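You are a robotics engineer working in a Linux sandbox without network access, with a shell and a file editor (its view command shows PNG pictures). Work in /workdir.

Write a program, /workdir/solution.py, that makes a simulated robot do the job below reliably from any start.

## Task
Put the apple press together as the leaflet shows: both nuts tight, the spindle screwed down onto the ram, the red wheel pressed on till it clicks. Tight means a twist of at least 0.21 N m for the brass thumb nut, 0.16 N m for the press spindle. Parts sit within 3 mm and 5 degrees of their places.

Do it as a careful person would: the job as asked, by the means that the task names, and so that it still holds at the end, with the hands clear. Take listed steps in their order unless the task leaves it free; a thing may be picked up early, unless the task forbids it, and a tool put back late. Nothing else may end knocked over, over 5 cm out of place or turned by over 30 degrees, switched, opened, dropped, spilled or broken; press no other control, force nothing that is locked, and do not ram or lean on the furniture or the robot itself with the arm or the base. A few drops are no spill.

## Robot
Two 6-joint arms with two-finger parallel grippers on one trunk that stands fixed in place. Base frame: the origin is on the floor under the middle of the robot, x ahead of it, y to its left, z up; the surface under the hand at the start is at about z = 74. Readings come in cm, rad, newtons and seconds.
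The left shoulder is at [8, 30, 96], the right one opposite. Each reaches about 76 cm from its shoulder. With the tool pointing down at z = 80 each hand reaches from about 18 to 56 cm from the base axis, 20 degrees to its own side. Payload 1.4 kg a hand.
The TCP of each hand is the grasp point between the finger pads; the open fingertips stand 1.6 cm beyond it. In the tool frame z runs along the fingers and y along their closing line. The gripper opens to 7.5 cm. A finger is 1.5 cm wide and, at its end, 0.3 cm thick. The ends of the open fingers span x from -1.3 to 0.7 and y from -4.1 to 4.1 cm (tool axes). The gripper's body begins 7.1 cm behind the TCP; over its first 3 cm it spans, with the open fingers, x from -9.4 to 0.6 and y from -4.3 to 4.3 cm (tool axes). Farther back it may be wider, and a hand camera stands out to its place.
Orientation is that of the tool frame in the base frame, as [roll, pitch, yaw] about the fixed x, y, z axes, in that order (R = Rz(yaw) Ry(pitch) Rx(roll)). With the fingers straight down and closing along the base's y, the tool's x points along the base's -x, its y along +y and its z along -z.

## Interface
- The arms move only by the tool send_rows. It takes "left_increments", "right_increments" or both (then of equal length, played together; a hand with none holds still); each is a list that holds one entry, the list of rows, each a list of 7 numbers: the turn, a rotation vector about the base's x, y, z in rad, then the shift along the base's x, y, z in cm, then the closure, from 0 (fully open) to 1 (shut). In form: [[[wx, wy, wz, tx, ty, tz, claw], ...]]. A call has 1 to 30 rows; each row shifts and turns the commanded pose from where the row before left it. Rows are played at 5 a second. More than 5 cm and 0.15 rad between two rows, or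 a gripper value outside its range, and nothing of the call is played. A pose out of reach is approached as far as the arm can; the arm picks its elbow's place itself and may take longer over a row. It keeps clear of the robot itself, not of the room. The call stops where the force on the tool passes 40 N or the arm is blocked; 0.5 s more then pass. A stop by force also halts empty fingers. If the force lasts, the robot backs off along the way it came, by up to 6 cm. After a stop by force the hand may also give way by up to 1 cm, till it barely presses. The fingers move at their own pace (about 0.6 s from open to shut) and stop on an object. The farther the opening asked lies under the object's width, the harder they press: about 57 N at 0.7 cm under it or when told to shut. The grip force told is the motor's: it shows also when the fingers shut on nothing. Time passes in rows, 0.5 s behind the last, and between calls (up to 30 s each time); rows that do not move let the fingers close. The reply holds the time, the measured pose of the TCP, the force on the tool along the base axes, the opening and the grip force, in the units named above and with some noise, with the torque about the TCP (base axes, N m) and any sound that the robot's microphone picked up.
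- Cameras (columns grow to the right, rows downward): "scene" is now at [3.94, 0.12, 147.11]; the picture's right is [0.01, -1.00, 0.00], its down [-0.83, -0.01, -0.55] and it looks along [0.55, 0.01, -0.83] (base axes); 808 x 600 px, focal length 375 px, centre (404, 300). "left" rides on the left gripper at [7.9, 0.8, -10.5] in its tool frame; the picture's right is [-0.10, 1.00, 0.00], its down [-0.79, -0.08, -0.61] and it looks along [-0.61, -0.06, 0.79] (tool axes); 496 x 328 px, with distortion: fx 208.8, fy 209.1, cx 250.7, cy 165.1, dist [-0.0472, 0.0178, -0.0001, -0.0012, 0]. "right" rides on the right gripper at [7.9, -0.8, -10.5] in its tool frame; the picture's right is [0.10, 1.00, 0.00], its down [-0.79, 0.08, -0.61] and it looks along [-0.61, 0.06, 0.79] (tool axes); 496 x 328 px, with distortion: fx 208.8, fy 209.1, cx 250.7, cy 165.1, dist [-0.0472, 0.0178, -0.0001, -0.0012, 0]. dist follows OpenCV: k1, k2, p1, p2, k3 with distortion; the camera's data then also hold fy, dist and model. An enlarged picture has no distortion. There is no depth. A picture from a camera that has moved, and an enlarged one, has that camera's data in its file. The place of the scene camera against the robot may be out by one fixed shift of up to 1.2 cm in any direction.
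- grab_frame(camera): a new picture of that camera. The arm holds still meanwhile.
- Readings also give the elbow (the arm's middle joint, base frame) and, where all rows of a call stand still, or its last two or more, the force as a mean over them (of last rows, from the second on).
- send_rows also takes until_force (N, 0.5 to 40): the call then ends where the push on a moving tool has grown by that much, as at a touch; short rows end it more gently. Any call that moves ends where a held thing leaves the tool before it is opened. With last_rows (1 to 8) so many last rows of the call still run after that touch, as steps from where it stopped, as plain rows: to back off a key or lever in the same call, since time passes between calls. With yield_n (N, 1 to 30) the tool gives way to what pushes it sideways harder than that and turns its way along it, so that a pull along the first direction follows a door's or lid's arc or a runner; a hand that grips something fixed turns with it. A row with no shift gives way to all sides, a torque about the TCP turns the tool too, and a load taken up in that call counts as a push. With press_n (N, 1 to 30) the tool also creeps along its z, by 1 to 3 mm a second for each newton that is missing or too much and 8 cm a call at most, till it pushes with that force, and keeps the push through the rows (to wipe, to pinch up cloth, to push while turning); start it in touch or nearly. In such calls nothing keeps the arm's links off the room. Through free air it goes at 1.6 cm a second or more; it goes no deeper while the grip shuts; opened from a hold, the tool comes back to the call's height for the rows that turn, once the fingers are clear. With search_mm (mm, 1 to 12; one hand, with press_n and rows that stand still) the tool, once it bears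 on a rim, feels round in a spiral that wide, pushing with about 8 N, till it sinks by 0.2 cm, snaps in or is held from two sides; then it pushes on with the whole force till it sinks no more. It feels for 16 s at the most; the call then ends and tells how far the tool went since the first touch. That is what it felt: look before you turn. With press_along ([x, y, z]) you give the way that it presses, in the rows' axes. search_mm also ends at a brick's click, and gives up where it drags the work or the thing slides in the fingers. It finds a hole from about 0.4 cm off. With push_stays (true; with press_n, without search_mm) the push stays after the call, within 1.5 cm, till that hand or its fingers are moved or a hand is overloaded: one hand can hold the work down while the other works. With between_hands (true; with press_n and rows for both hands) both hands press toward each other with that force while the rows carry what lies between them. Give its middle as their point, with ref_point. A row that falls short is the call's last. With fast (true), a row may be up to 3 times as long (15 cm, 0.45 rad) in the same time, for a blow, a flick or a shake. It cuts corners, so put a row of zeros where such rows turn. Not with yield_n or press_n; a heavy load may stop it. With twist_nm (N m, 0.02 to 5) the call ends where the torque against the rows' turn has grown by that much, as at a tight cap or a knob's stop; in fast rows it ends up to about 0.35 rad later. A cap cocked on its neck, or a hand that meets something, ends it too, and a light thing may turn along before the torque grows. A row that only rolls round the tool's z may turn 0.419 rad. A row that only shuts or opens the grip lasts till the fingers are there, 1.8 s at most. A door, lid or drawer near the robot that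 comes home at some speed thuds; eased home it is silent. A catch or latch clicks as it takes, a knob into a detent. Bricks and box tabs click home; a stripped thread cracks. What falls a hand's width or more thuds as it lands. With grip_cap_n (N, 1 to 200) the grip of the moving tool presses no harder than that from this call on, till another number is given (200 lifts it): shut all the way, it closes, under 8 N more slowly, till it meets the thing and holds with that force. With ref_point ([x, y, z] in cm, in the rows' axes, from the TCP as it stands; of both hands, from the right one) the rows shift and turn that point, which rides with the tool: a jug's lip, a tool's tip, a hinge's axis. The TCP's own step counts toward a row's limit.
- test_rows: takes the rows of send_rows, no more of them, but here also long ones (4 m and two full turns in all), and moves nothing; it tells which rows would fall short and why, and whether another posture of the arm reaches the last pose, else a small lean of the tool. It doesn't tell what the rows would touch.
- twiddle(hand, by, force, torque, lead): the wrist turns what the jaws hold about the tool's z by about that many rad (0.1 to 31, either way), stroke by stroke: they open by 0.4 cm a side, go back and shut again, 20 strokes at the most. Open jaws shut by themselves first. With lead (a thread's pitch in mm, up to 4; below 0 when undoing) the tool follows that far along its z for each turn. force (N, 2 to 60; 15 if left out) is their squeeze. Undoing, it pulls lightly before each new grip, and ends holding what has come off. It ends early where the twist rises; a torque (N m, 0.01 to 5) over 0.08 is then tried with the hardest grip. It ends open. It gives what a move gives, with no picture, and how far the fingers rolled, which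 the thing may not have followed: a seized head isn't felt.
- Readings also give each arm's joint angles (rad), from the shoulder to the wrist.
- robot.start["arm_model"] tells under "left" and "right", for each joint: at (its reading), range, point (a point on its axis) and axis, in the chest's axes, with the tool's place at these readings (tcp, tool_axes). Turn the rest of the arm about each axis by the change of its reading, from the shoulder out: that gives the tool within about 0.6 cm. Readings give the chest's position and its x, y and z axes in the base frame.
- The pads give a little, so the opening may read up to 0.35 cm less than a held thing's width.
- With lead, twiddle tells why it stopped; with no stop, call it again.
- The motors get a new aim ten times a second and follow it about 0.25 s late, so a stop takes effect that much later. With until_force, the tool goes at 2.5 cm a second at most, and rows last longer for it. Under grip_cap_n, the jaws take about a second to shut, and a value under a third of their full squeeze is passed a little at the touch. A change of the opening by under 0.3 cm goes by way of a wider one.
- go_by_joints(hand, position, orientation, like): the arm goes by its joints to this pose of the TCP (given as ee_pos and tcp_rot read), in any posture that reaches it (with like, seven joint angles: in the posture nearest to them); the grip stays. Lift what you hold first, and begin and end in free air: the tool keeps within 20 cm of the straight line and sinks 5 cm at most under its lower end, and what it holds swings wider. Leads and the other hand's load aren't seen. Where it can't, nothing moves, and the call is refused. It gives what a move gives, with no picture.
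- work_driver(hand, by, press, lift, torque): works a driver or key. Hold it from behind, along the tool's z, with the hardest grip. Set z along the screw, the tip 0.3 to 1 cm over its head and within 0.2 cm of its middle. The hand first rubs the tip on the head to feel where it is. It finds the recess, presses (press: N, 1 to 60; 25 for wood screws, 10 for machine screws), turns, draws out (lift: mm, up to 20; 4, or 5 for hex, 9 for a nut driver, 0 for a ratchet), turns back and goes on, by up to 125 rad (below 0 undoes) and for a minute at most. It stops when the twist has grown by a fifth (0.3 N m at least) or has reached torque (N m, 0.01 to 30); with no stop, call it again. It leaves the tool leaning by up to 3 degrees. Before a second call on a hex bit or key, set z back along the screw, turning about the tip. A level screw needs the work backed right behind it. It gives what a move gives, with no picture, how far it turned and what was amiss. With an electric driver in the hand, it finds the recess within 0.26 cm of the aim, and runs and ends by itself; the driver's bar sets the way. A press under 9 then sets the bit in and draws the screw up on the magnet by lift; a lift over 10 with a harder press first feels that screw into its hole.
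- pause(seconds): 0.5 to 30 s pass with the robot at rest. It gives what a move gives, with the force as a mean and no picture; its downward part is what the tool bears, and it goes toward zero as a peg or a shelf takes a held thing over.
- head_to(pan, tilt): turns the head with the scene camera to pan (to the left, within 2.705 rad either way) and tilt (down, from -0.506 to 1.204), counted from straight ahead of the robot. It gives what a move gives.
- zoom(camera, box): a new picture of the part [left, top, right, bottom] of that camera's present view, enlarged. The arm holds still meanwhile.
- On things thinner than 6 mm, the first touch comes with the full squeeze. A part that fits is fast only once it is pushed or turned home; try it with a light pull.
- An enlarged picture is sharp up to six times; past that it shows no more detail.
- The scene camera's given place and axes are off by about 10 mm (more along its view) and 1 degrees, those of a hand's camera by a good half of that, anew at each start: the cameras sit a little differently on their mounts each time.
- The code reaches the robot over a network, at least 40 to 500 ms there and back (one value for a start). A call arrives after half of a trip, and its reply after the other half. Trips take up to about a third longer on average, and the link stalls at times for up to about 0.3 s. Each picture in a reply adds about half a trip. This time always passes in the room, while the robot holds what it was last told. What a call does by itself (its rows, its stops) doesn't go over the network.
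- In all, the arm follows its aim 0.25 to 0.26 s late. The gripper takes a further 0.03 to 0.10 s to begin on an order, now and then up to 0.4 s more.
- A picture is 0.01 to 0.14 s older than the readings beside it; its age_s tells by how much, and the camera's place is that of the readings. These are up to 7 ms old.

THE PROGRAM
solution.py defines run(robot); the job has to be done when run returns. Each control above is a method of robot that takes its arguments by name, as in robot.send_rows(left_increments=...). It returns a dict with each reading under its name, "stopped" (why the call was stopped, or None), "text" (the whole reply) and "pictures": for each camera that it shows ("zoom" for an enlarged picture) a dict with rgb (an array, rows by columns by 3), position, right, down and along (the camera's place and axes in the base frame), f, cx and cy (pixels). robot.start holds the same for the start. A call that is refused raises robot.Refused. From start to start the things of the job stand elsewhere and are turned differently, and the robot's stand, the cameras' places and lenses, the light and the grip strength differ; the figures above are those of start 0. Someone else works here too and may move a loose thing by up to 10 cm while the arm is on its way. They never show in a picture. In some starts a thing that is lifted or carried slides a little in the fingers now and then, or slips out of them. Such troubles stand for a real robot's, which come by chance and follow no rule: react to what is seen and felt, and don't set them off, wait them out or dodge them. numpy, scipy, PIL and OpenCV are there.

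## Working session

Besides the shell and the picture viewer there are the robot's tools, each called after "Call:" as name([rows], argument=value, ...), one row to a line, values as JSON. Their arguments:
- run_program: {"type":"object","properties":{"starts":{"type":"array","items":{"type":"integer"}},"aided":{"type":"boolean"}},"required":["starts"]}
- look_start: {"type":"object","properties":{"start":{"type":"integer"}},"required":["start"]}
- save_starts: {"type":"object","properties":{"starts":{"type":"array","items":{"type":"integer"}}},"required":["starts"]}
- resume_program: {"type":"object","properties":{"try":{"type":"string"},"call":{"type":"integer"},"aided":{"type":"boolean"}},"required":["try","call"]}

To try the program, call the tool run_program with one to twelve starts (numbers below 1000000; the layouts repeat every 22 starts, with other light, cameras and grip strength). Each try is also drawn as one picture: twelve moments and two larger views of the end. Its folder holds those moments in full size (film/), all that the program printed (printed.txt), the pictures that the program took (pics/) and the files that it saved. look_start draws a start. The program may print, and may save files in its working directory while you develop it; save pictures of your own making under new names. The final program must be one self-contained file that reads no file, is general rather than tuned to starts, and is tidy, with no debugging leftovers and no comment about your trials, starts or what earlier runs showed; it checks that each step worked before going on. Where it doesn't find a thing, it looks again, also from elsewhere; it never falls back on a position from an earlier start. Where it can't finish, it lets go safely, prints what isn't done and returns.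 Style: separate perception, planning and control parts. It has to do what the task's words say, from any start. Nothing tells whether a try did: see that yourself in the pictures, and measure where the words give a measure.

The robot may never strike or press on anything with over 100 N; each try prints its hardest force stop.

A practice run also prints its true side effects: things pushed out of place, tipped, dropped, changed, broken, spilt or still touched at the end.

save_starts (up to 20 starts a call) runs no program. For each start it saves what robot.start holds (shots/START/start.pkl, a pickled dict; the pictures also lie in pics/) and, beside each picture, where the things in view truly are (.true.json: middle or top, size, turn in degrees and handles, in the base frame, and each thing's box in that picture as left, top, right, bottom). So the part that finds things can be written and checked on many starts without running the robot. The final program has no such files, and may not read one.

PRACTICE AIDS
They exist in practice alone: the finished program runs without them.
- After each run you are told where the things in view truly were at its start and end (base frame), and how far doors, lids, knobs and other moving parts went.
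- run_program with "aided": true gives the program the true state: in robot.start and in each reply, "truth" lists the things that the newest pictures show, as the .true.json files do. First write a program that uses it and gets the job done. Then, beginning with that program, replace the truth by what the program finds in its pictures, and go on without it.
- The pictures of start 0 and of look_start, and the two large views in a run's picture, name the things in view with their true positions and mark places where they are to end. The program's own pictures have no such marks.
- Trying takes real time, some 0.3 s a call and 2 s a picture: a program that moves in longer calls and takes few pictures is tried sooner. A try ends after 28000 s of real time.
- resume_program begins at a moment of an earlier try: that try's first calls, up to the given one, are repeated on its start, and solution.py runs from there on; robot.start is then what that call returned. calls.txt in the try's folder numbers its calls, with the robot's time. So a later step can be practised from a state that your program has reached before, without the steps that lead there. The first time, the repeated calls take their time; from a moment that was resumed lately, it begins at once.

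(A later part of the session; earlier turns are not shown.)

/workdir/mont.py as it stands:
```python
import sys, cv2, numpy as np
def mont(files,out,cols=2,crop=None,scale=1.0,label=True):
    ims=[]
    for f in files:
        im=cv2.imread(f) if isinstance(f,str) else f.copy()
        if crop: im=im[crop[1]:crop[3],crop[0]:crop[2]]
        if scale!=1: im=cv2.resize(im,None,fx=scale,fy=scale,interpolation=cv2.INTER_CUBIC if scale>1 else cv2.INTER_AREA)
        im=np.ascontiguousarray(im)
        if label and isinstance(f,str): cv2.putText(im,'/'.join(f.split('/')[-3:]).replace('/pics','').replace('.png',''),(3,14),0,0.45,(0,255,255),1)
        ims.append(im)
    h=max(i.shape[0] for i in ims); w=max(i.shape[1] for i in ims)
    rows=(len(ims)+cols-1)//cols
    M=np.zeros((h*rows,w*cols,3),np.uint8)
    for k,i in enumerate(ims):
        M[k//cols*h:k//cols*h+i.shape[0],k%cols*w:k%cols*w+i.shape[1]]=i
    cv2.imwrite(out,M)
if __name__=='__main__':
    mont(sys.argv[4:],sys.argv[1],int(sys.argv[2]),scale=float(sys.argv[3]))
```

View /workdir/v/a.png

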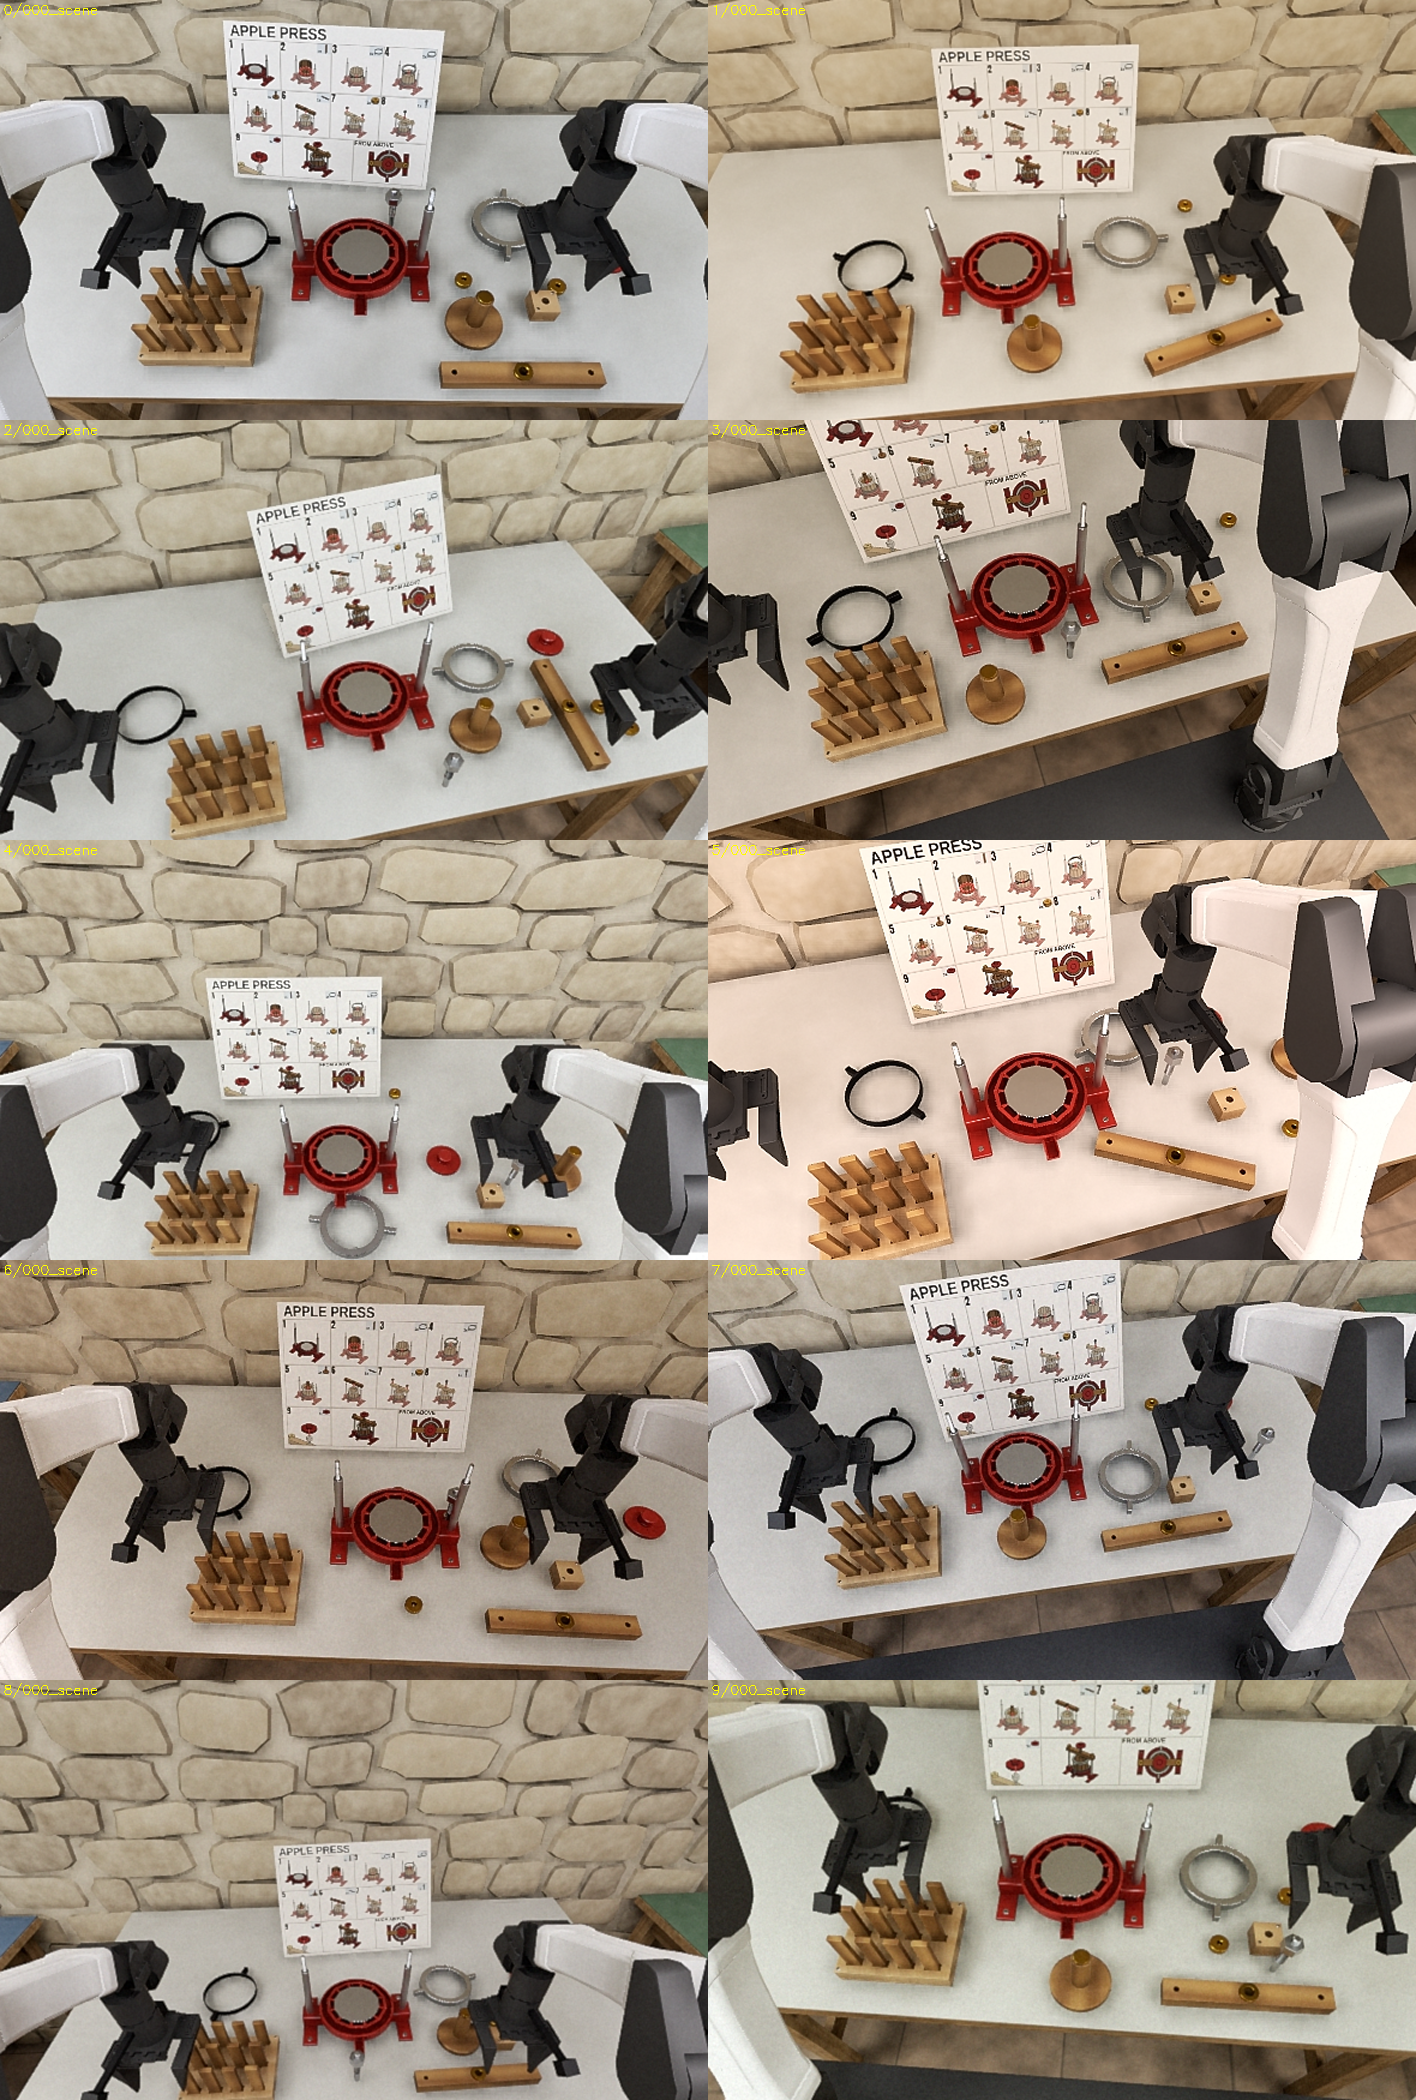

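View /workdir/v/c.png

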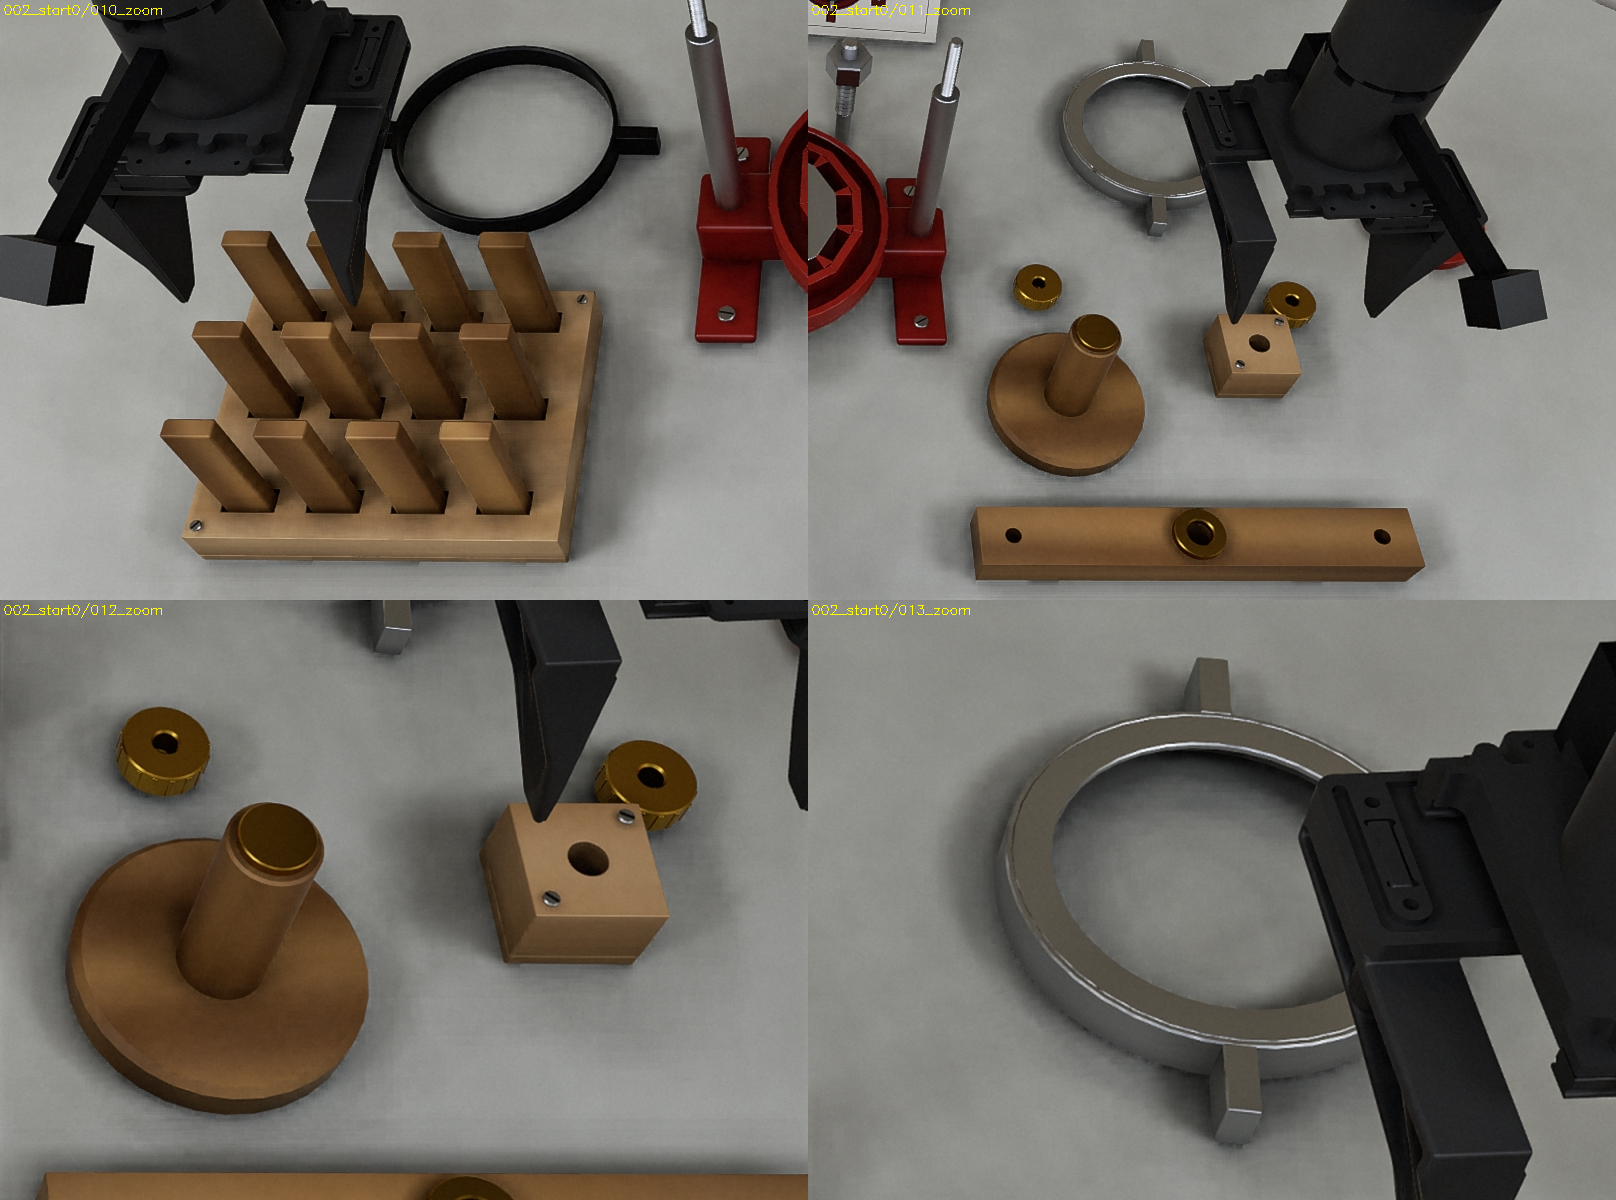

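View /workdir/v/b.png

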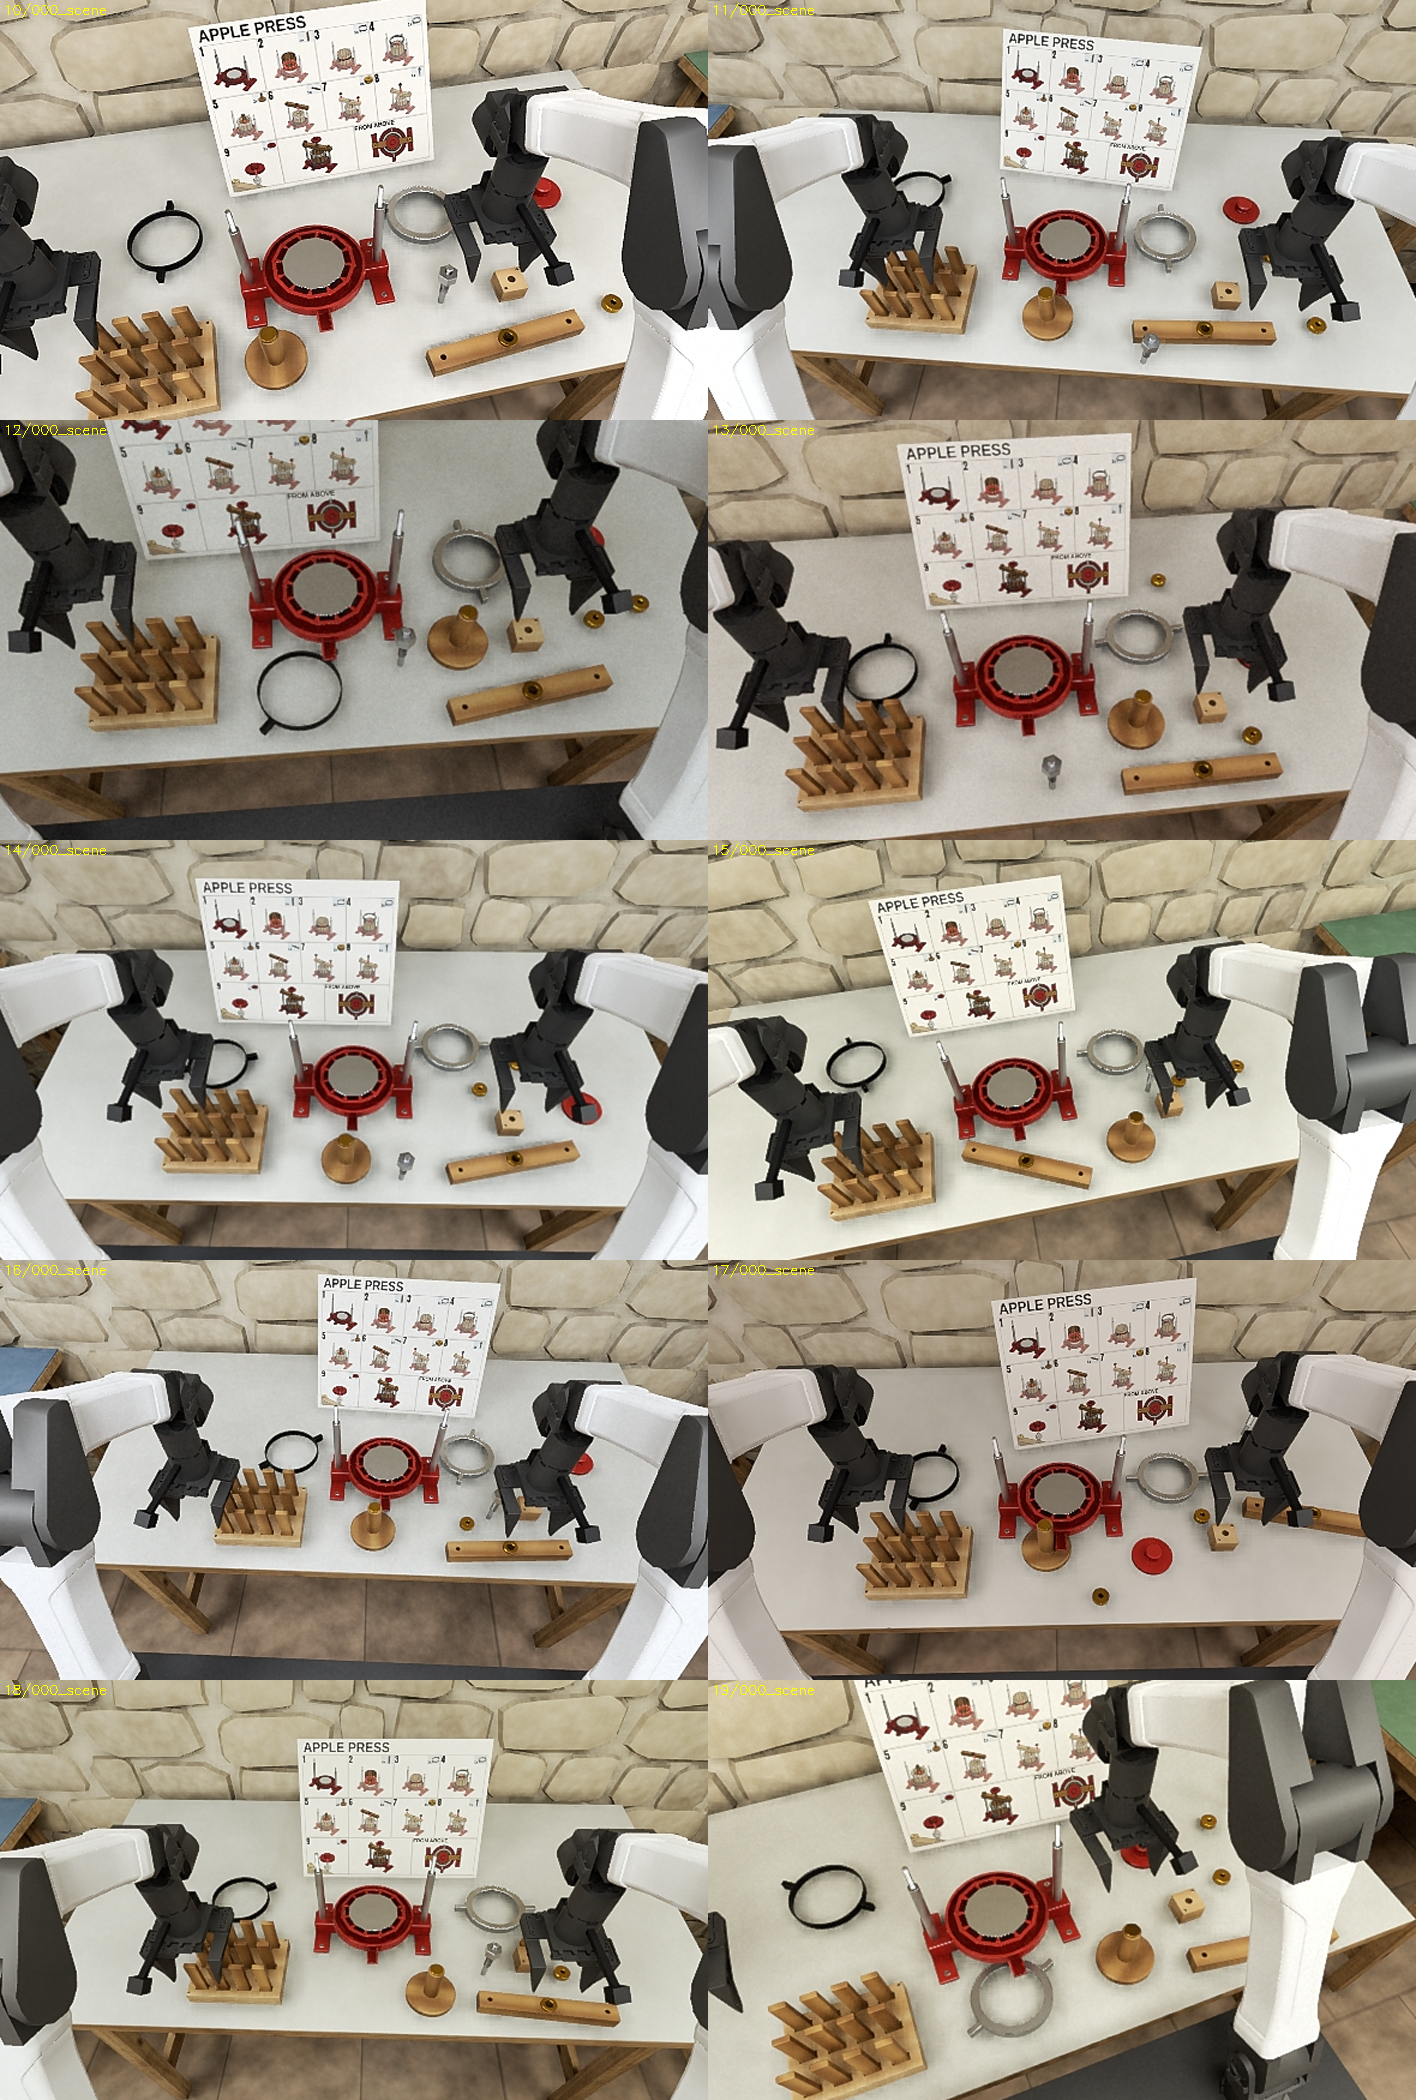

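```bash
cd /workdir; python3 -c "
import pickle,json,numpy as np
for i in range(20):
    s=pickle.load(open(f'shots/{i}/start.pkl','rb'))
    p=s['pictures']['scene']
    T={}
    st=[]
    for c in ('scene','left','right'):
        for t in json.load(open(f'shots/{i}/pics/000_{c}.true.json'))['things']:
            if t['name']=='oak stave':
                if c=='scene': st.append(t['centre']+[t['yaw']])
            else: T[t['name']]=(t['centre'],t['yaw'],t['size'])
    print(i,'cam',p['position'],round(p['f']),s['head pan, tilt'],'L',s['left_ee_pos'],'R',s['right_ee_pos'],'f',s['pictures']['left']['f'],s['pictures']['right']['f'],s['chest position'])
    print('    staves',len(st),np.mean(st,0).round(1),{k:v[:2] for k,v in T.items()})
print(T)
"; cat runs/002_start0/calls.txt | head -5
```

```text
0 cam [3.9400e+00 1.2000e-01 1.4711e+02] 375 [0.014, 0.986] L [39.96, 29.91, 88.6] R [39.8, -30.03, 88.52] f 208.8 208.8 [-0.02, -0.01, 96.0]
    staves 12 [ 39.5  27.   79.6 -90. ] {'black hoop': ([58.7, 24.9, 74.8], 89.0), 'flanged hoop': ([63.2, -29.2, 74.8], 173.0), 'pressing ram': ([40.4, -19.7, 78.9], 99.0), 'cross beam': ([30.8, -25.8, 75.6], -90.0)}
1 cam [  4.43  -0.84 147.68] 384 [-0.093, 0.923] L [23.3, 60.89, 88.24] R [39.69, -30.33, 88.37] f 208.8 208.8 [0.02, -0.01, 95.99]
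    staves 12 [ 44.5  32.   79.6 -90. ] {'black hoop': ([62.9, 32.0, 74.8], 66.0), 'flanged hoop': ([64.4, -19.7, 74.8], -91.0), 'pressing ram': ([41.8, 0.7, 78.9], 59.0), 'cross beam': ([39.3, -30.9, 75.6], -75.0)}
2 cam [  4.48  -1.62 147.86] 373 [-0.176, 0.902] L [39.8, 29.93, 88.46] R [33.43, -52.93, 88.53] f 208.8 208.8 [0.01, 0.02, 96.01]
    staves 12 [ 44.5  12.   79.6 -90. ] {'black hoop': ([64.1, 26.5, 74.8], 79.0), 'flanged hoop': ([62.9, -40.4, 74.8], -93.0), 'pressing ram': ([47.4, -34.7, 78.9], -91.0), 'cross beam': ([47.9, -54.0, 75.6], -2.0)}
3 cam [  2.22  -2.07 145.89] 386 [-0.295, 1.143] L [39.78, 29.89, 88.41] R [39.96, -29.95, 88.38] f 208.8 208.8 [0.01, -0.0, 96.0]
    staves 12 [ 39.5  17.   79.6 -90. ] {'black hoop': ([58.3, 19.4, 74.8], 109.0), 'flanged hoop': ([51.5, -32.4, 74.8], 170.0), 'pressing ram': ([35.8, -1.2, 78.9], -82.0), 'cross beam': ([34.7, -32.7, 75.6], -89.0)}
4 cam [  4.88  -0.26 148.19] 311 [-0.028, 0.867] L [39.84, 30.08, 88.43] R [39.78, -30.06, 88.32] f 208.8 208.8 [-0.0, -0.01, 96.0]
    staves 12 [ 39.5  27.   79.6 -90. ] {'black hoop': ([62.1, 36.3, 74.8], 109.0), 'flanged hoop': ([37.8, -2.3, 74.8], 80.0), 'pressing ram': ([49.5, -49.3, 78.9], 176.0), 'cross beam': ([34.9, -34.3, 75.6], -94.0)}
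5 cam [  3.35  -2.11 146.8 ] 398 [-0.258, 1.025] L [39.54, 29.99, 88.81] R [39.83, -29.97, 88.35] f 208.8 208.8 [-0.01, 0.0, 96.0]
    staves 12 [ 34.5  17.   79.6 -90. ] {'black hoop': ([56.9, 15.4, 74.8], 42.0), 'flanged hoop': ([58.6, -28.5, 74.8], -75.0), 'pressing ram': ([44.9, -60.1, 78.9], 90.0), 'cross beam': ([31.1, -29.1, 75.6], 61.0)}
6 cam [  3.8    0.33 146.97] 351 [0.04, 1.004] L [39.65, 30.03, 88.34] R [39.68, -29.7, 88.38] f 208.8 208.8 [0.02, 0.0, 95.99]
    staves 12 [ 39.5  22.   79.6 -90. ] {'black hoop': ([62.2, 32.6, 74.8], 40.0), 'flanged hoop': ([68.3, -36.1, 74.8], 161.0), 'pressing ram': ([49.9, -27.0, 78.9], -99.0), 'cross beam': ([33.9, -33.9, 75.6], -91.0)}
7 cam [  2.79  -1.06 146.14] 328 [-0.143, 1.108] L [39.96, 29.65, 88.4] R [39.74, -29.72, 88.37] f 208.8 208.8 [0.01, 0.01, 96.0]
    staves 12 [ 39.5  27.   79.6 -90. ] {'black hoop': ([66.8, 29.8, 74.8], -12.0), 'flanged hoop': ([49.1, -22.5, 74.8], 168.0), 'pressing ram': ([38.1, 1.8, 78.9], 63.0), 'cross beam': ([34.8, -26.6, 75.6], -88.0)}
8 cam [  5.5   -0.47 149.09] 309 [-0.047, 0.775] L [39.74, 29.71, 88.36] R [39.73, -30.32, 88.25] f 208.8 208.8 [-0.02, -0.01, 96.0]
    staves 12 [ 49.5  22.   79.6 -90. ] {'black hoop': ([71.5, 26.6, 74.8], 161.0), 'flanged hoop': ([71.1, -28.7, 74.8], 107.0), 'pressing ram': ([55.3, -28.0, 78.9], -89.0), 'cross beam': ([44.8, -28.9, 75.6], -89.0)}
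9 cam [  3.05   0.76 146.33] 415 [0.099, 1.084] L [39.23, 30.02, 88.89] R [39.14, -30.0, 88.5] f 208.8 208.8 [0.0, 0.0, 96.0]
    staves 12 [ 39.5  32.   79.6 -90. ] {'black hoop': ([64.6, 39.6, 74.8], -6.0), 'flanged hoop': ([56.3, -20.5, 74.8], 175.0), 'pressing ram': ([34.2, 2.4, 78.9], 2.0), 'cross beam': ([33.4, -23.1, 75.6], -89.0)}
10 cam [  3.81  -1.83 147.17] 419 [-0.215, 0.979] L [39.83, 29.83, 88.43] R [39.43, -30.35, 88.4] f 208.8 208.8 [-0.01, -0.02, 96.0]
    staves 12 [ 39.5  22.   79.6 -90. ] {'black hoop': ([66.3, 20.6, 74.8], 174.0), 'flanged hoop': ([62.3, -27.1, 74.8], -123.0), 'pressing ram': ([38.5, 3.5, 78.9], 178.0), 'cross beam': ([33.5, -32.6, 75.6], -85.0)}
11 cam [  3.81   0.56 147.  ] 348 [0.066, 1.0] L [39.94, 30.08, 88.6] R [39.77, -30.04, 88.51] f 208.8 208.8 [-0.01, -0.0, 95.99]
    staves 12 [ 44.5  32.   79.6 -90. ] {'black hoop': ([72.5, 41.5, 74.8], 129.0), 'flanged hoop': ([63.2, -16.2, 74.8], 3.0), 'pressing ram': ([41.9, 7.3, 78.9], -94.0), 'cross beam': ([40.4, -21.7, 75.6], -87.0)}
12 cam [  2.6   -0.57 145.95] 414 [-0.08, 1.134] L [39.78, 30.05, 88.58] R [39.94, -30.03, 88.58] f 208.8 208.8 [-0.01, 0.0, 96.0]
    staves 12 [ 39.5  27.   79.6 -90. ] {'black hoop': ([36.8, 4.9, 74.8], -42.0), 'flanged hoop': ([60.1, -26.0, 74.8], -173.0), 'pressing ram': ([43.5, -21.0, 78.9], -90.0), 'cross beam': ([33.1, -30.5, 75.6], -80.0)}
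13 cam [  3.76  -0.9  146.96] 391 [-0.108, 1.004] L [39.69, 30.12, 88.51] R [39.7, -29.97, 88.5] f 208.8 208.8 [0.03, -0.01, 96.0]
    staves 12 [ 39.5  27.   79.6 -90. ] {'black hoop': ([58.0, 26.5, 74.8], -4.0), 'flanged hoop': ([61.8, -23.1, 74.8], -82.0), 'pressing ram': ([42.3, -18.7, 78.9], 3.0), 'cross beam': ([31.6, -27.2, 75.6], -89.0)}
14 cam [3.4800e+00 1.4000e-01 1.4666e+02] 325 [0.017, 1.04] L [39.68, 29.82, 88.48] R [39.75, -29.92, 88.37] f 208.8 208.8 [-0.0, 0.01, 96.01]
    staves 12 [ 39.5  27.   79.6 -90. ] {'black hoop': ([58.7, 30.8, 74.8], 104.0), 'flanged hoop': ([64.1, -22.3, 74.8], -87.0), 'pressing ram': ([35.3, 1.1, 78.9], -19.0), 'cross beam': ([35.0, -31.1, 75.6], 102.0)}
15 cam [  3.84  -1.68 147.17] 337 [-0.197, 0.979] L [39.78, 29.96, 88.43] R [39.96, -29.92, 88.43] f 208.8 208.8 [0.0, -0.01, 96.0]
    staves 12 [ 44.5  27.   79.6 -90. ] {'black hoop': ([75.6, 35.1, 74.8], -163.0), 'flanged hoop': ([66.2, -25.1, 74.8], -99.0), 'pressing ram': ([42.2, -21.8, 78.9], -94.0), 'cross beam': ([41.0, -0.3, 75.6], 64.0)}
16 cam [  3.45   0.35 146.64] 325 [0.044, 1.044] L [39.76, 29.92, 88.38] R [39.79, -30.14, 88.39] f 208.8 208.8 [0.0, 0.02, 95.99]
    staves 12 [ 49.5  22.   79.6 -90. ] {'black hoop': ([69.1, 18.0, 74.8], 127.0), 'flanged hoop': ([69.4, -25.3, 74.8], -17.0), 'pressing ram': ([46.9, -2.5, 78.9], -174.0), 'cross beam': ([42.6, -31.0, 75.6], -87.0)}
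17 cam [ 3.5700e+00 -7.0000e-02  1.4675e+02] 341 [-0.007, 1.03] L [39.73, 30.41, 88.43] R [39.84, -30.35, 88.39] f 208.8 208.8 [0.01, -0.01, 95.98]
    staves 12 [ 39.5  27.   79.6 -90. ] {'black hoop': ([61.2, 29.0, 74.8], 165.0), 'flanged hoop': ([59.5, -23.6, 74.8], -89.0), 'pressing ram': ([42.3, 2.9, 78.9], -76.0), 'cross beam': ([48.1, -50.8, 75.6], -103.0)}
18 cam [  4.14   0.33 147.31] 348 [0.038, 0.963] L [39.65, 29.86, 88.43] R [39.75, -30.39, 88.35] f 208.8 208.8 [-0.0, -0.01, 96.0]
    staves 12 [ 49.5  27.   79.6 -90. ] {'black hoop': ([69.6, 31.0, 74.8], 122.0), 'flanged hoop': ([68.2, -27.8, 74.8], -90.0), 'pressing ram': ([45.3, -11.6, 78.9], 83.0), 'cross beam': ([42.4, -33.4, 75.6], -95.0)}
19 cam [  2.58  -2.88 146.36] 393 [-0.382, 1.079] L [39.11, 29.92, 89.22] R [39.77, -29.98, 88.37] f 208.8 208.8 [0.01, 0.0, 95.99]
    staves 12 [ 34.5  17.   79.6 -90. ] {'black hoop': ([64.4, 16.8, 74.8], 52.0), 'flanged hoop': ([33.6, -7.7, 74.8], 114.0), 'pressing ram': ([33.5, -27.8, 78.9], -54.0), 'cross beam': ([26.8, -50.3, 75.6], 81.0)}
{'black hoop': ([64.4, 16.8, 74.8], 52.0, [18.0, 13.3, 1.6]), 'flanged hoop': ([33.6, -7.7, 74.8], 114.0, [18.0, 13.3, 1.6]), 'pressing ram': ([33.5, -27.8, 78.9], -54.0, [9.8, 9.8, 9.8]), 'cross beam': ([26.8, -50.3, 75.6], 81.0, [25.6, 3.6, 3.2])}
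1 0.2 s zoom
2 0.6 s zoom
3 1.0 s zoom
4 1.5 s zoom
5 1.9 s zoom
```

```bash
cd /workdir; cat > solution.py <<'EOF'
import numpy as np, time, os, sys
def run(robot):
    print(os.getcwd(), sys.path[:3], os.path.exists('/workdir/mont.py'), os.cpu_count())
    def show(tag,r,t0):
        print(tag,'real %.2f'%(time.time()-t0),'t',r['time_s'],r['left_ee_pos'],r['left_tcp_rot'],r['left_ft_force'],r['left_wrist_torque'],r['left_width'],r['left_joint angles'],r['stopped'],list(r.get('pictures',{})))
    def go(tag,rows,**k):
        t0=time.time(); r=robot.send_rows(left_increments=[rows],**k); show(tag,r,t0); return r
    r=go('up',[[0,0,0,0,0,2,0]]*5); print(r['text']); print(r.keys())
    for i in range(3): go('still',[[0]*7]*2)
    for i in range(8): go('x+1mm',[[0,0,0,0.1,0,0,0]])
    for i in range(10): go('x-1mm',[[0,0,0,-0.1,0,0,0]])
    for i in range(6): go('y+2mm',[[0,0,0,0,0.2,0,0]])
    for i in range(8): go('y-2mm',[[0,0,0,0,-0.2,0,0]])
    for i in range(8): go('z-2mm',[[0,0,0,0,0,-0.2,0]])
    go('long',[[0]*7]*30)
    t0=time.time(); r=robot.grab_frame(camera='left'); print(time.time()-t0,r.keys(), r['text'])
    t0=time.time(); r=robot.zoom(camera='left',box=[124,82,372,246]); print(time.time()-t0,r.keys(), r['text'],r['pictures']['zoom']['rgb'].shape,{k:v for k,v in r['pictures']['zoom'].items() if k!='rgb'})
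    t0=time.time(); r=robot.zoom(camera='left',box=[0,0,496,328]); print(time.time()-t0,r.keys(), r['text'],r['pictures']['zoom']['rgb'].shape,{k:v for k,v in r['pictures']['zoom'].items() if k!='rgb'})
    t0=time.time(); r=robot.grab_frame(camera='scene'); print(time.time()-t0)
    t0=time.time(); r=robot.test_rows(left_increments=[[[0,0,0,20,0,0,0]]]); print(time.time()-t0,r)
EOF
```

```text
(no output)
```

Call:
run_program(starts=[0])

```text
start 0: the program ran to its end; ended at 53 s after 50 calls; force stops 0; side effects: none; picture: runs/003_start0/film.png
truly, at the start (base frame, cm): oak stave middle [34.3, 33.3, 79.6], turned -90.0 degrees; oak stave middle [34.3, 29.1, 79.6], turned -90.0 degrees; oak stave middle [34.3, 24.9, 79.6], turned -90.0 degrees; oak stave middle [34.3, 20.7, 79.6], turned -90.0 degrees; oak stave middle [39.5, 33.3, 79.6], turned -90.0 degrees; oak stave middle [39.5, 29.1, 79.6], turned -90.0 degrees; oak stave middle [39.5, 24.9, 79.6], turned -90.0 degrees; oak stave middle [39.5, 20.7, 79.6], turned -90.0 degrees; oak stave middle [44.7, 33.3, 79.6], turned -90.0 degrees; oak stave middle [44.7, 29.1, 79.6], turned -90.0 degrees; oak stave middle [44.7, 24.9, 79.6], turned -90.0 degrees; oak stave middle [44.7, 20.7, 79.6], turned -90.0 degrees; black hoop middle [58.7, 24.9, 74.8], turned 89.0 degrees; flanged hoop middle [63.2, -29.2, 74.8], turned 173.0 degrees; pressing ram middle [40.4, -19.7, 78.9], turned 99.0 degrees; cross beam middle [30.8, -25.8, 75.6], turned -90.0 degrees
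truly, at the end (base frame, cm): oak stave middle [34.3, 33.3, 79.6], turned -90.0 degrees; oak stave middle [34.3, 29.1, 79.6], turned -90.0 degrees; oak stave middle [34.3, 24.9, 79.6], turned -90.0 degrees; oak stave middle [34.3, 20.7, 79.6], turned -90.0 degrees; oak stave middle [39.5, 33.3, 79.6], turned -90.0 degrees; oak stave middle [39.5, 29.1, 79.6], turned -90.0 degrees; oak stave middle [39.5, 24.9, 79.6], turned -90.0 degrees; oak stave middle [39.5, 20.7, 79.6], turned -90.0 degrees; oak stave middle [44.7, 33.3, 79.6], turned -90.0 degrees; oak stave middle [44.7, 29.1, 79.6], turned -90.0 degrees; oak stave middle [44.7, 24.9, 79.6], turned -90.0 degrees; oak stave middle [44.7, 20.7, 79.6], turned -90.0 degrees; black hoop middle [58.7, 24.9, 74.8], turned 89.0 degrees; flanged hoop middle [63.2, -29.2, 74.8], turned 173.0 degrees; pressing ram middle [40.4, -19.7, 78.9], turned 99.0 degrees; cross beam middle [30.8, -25.8, 75.6], turned -90.0 degrees
33, 0.0, 1.307, 1.403, 1.564, -0.005] None []
z-2mm real 0.37 t 40.6 [39.85, 29.69, 97.57] [-3.134, -0.002, 3.131] [5.0, 0.5, 1.6] [0.02, 0.01, -0.07] 7.49 [0.007, 0.433, 0.0, 1.312, 1.396, 1.564, -0.005] None []
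z-2mm real 0.64 t 41.6 [39.78, 29.7, 97.31] [-3.134, -0.002, 3.131] [7.6, 0.7, 3.0] [-0.06, 0.01, -0.03] 7.49 [0.005, 0.431, 0.0, 1.326, 1.386, 1.564, -0.005] None []
z-2mm real 0.36 t 42.5 [39.79, 29.65, 97.11] [-3.134, -0.002, 3.131] [5.5, 1.2, 1.9] [0.0, 0.02, -0.06] 7.49 [0.007, 0.431, 0.0, 1.335, 1.379, 1.564, -0.003] None []
z-2mm real 0.36 t 43.5 [39.82, 29.65, 96.91] [-3.134, -0.002, 3.131] [5.6, 1.7, 2.6] [0.0, 0.04, -0.07] 7.49 [0.007, 0.431, 0.0, 1.342, 1.37, 1.564, -0.003] None []
z-2mm real 0.35 t 44.5 [39.81, 29.65, 96.74] [-3.134, -0.002, 3.131] [5.1, -0.1, 1.9] [0.01, 0.04, -0.05] 7.49 [0.007, 0.431, 0.0, 1.347, 1.363, 1.564, -0.003] None []
long real 2.11 t 51.3 [39.79, 29.63, 96.75] [-3.134, -0.002, 3.129] [5.1, 0.6, 1.5] [0.0, 0.06, -0.04] 7.49 [0.009, 0.431, 0.0, 1.349, 1.363, 1.564, -0.003] None []
0.6870183944702148 dict_keys(['stopped', 'text', 'taken', 'pictures']) taken
0.4554147720336914 dict_keys(['stopped', 'text', '1.94 times; it has an f, cx and cy of its own', 'pictures']) 1.94 times; it has an f, cx and cy of its own (324, 496, 3) {'position': array([ 31.89,  30.57, 107.23]), 'right': array([ 0.1097,  0.9939, -0.0085]), 'down': array([ 0.7874, -0.0817,  0.611 ]), 'along': array([ 0.6067, -0.0736, -0.7915]), 'f': 405.0, 'cx': 252.7, 'cy': 164.3, 'age_s': 0.022}
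0.4240701198577881 dict_keys(['stopped', 'text', '0.97 times; it has an f, cx and cy of its own', 'pictures']) 0.97 times; it has an f, cx and cy of its own (324, 496, 3) {'position': array([ 31.89,  30.57, 107.23]), 'right': array([ 0.1097,  0.9939, -0.0085]), 'down': array([ 0.7874, -0.0817,  0.611 ]), 'along': array([ 0.6066, -0.0736, -0.7916]), 'f': 201.9, 'cx': 249.4, 'cy': 163.0, 'age_s': 0.03}
0.7323737144470215
0.2264571189880371 {'stopped': None, 'text': 'left hand would fall short: row 1 (row 1: joint 4 at its end (1 is at the shoulder); short by 13.5 cm and 0.0 rad; no clear posture reaches the last pose from here; it does with the tool turned by [0.0, -0.524, 0.0] rad about the base axes)', 'left hand would fall short': 'row 1 (row 1: joint 4 at its end (1 is at the shoulder); short by 13.5 cm and 0.0 rad; no clear posture reaches the last pose from here; it does with the tool turned by [0.0, -0.524, 0.0] rad about the base axes)', 'pictures': {}}
```

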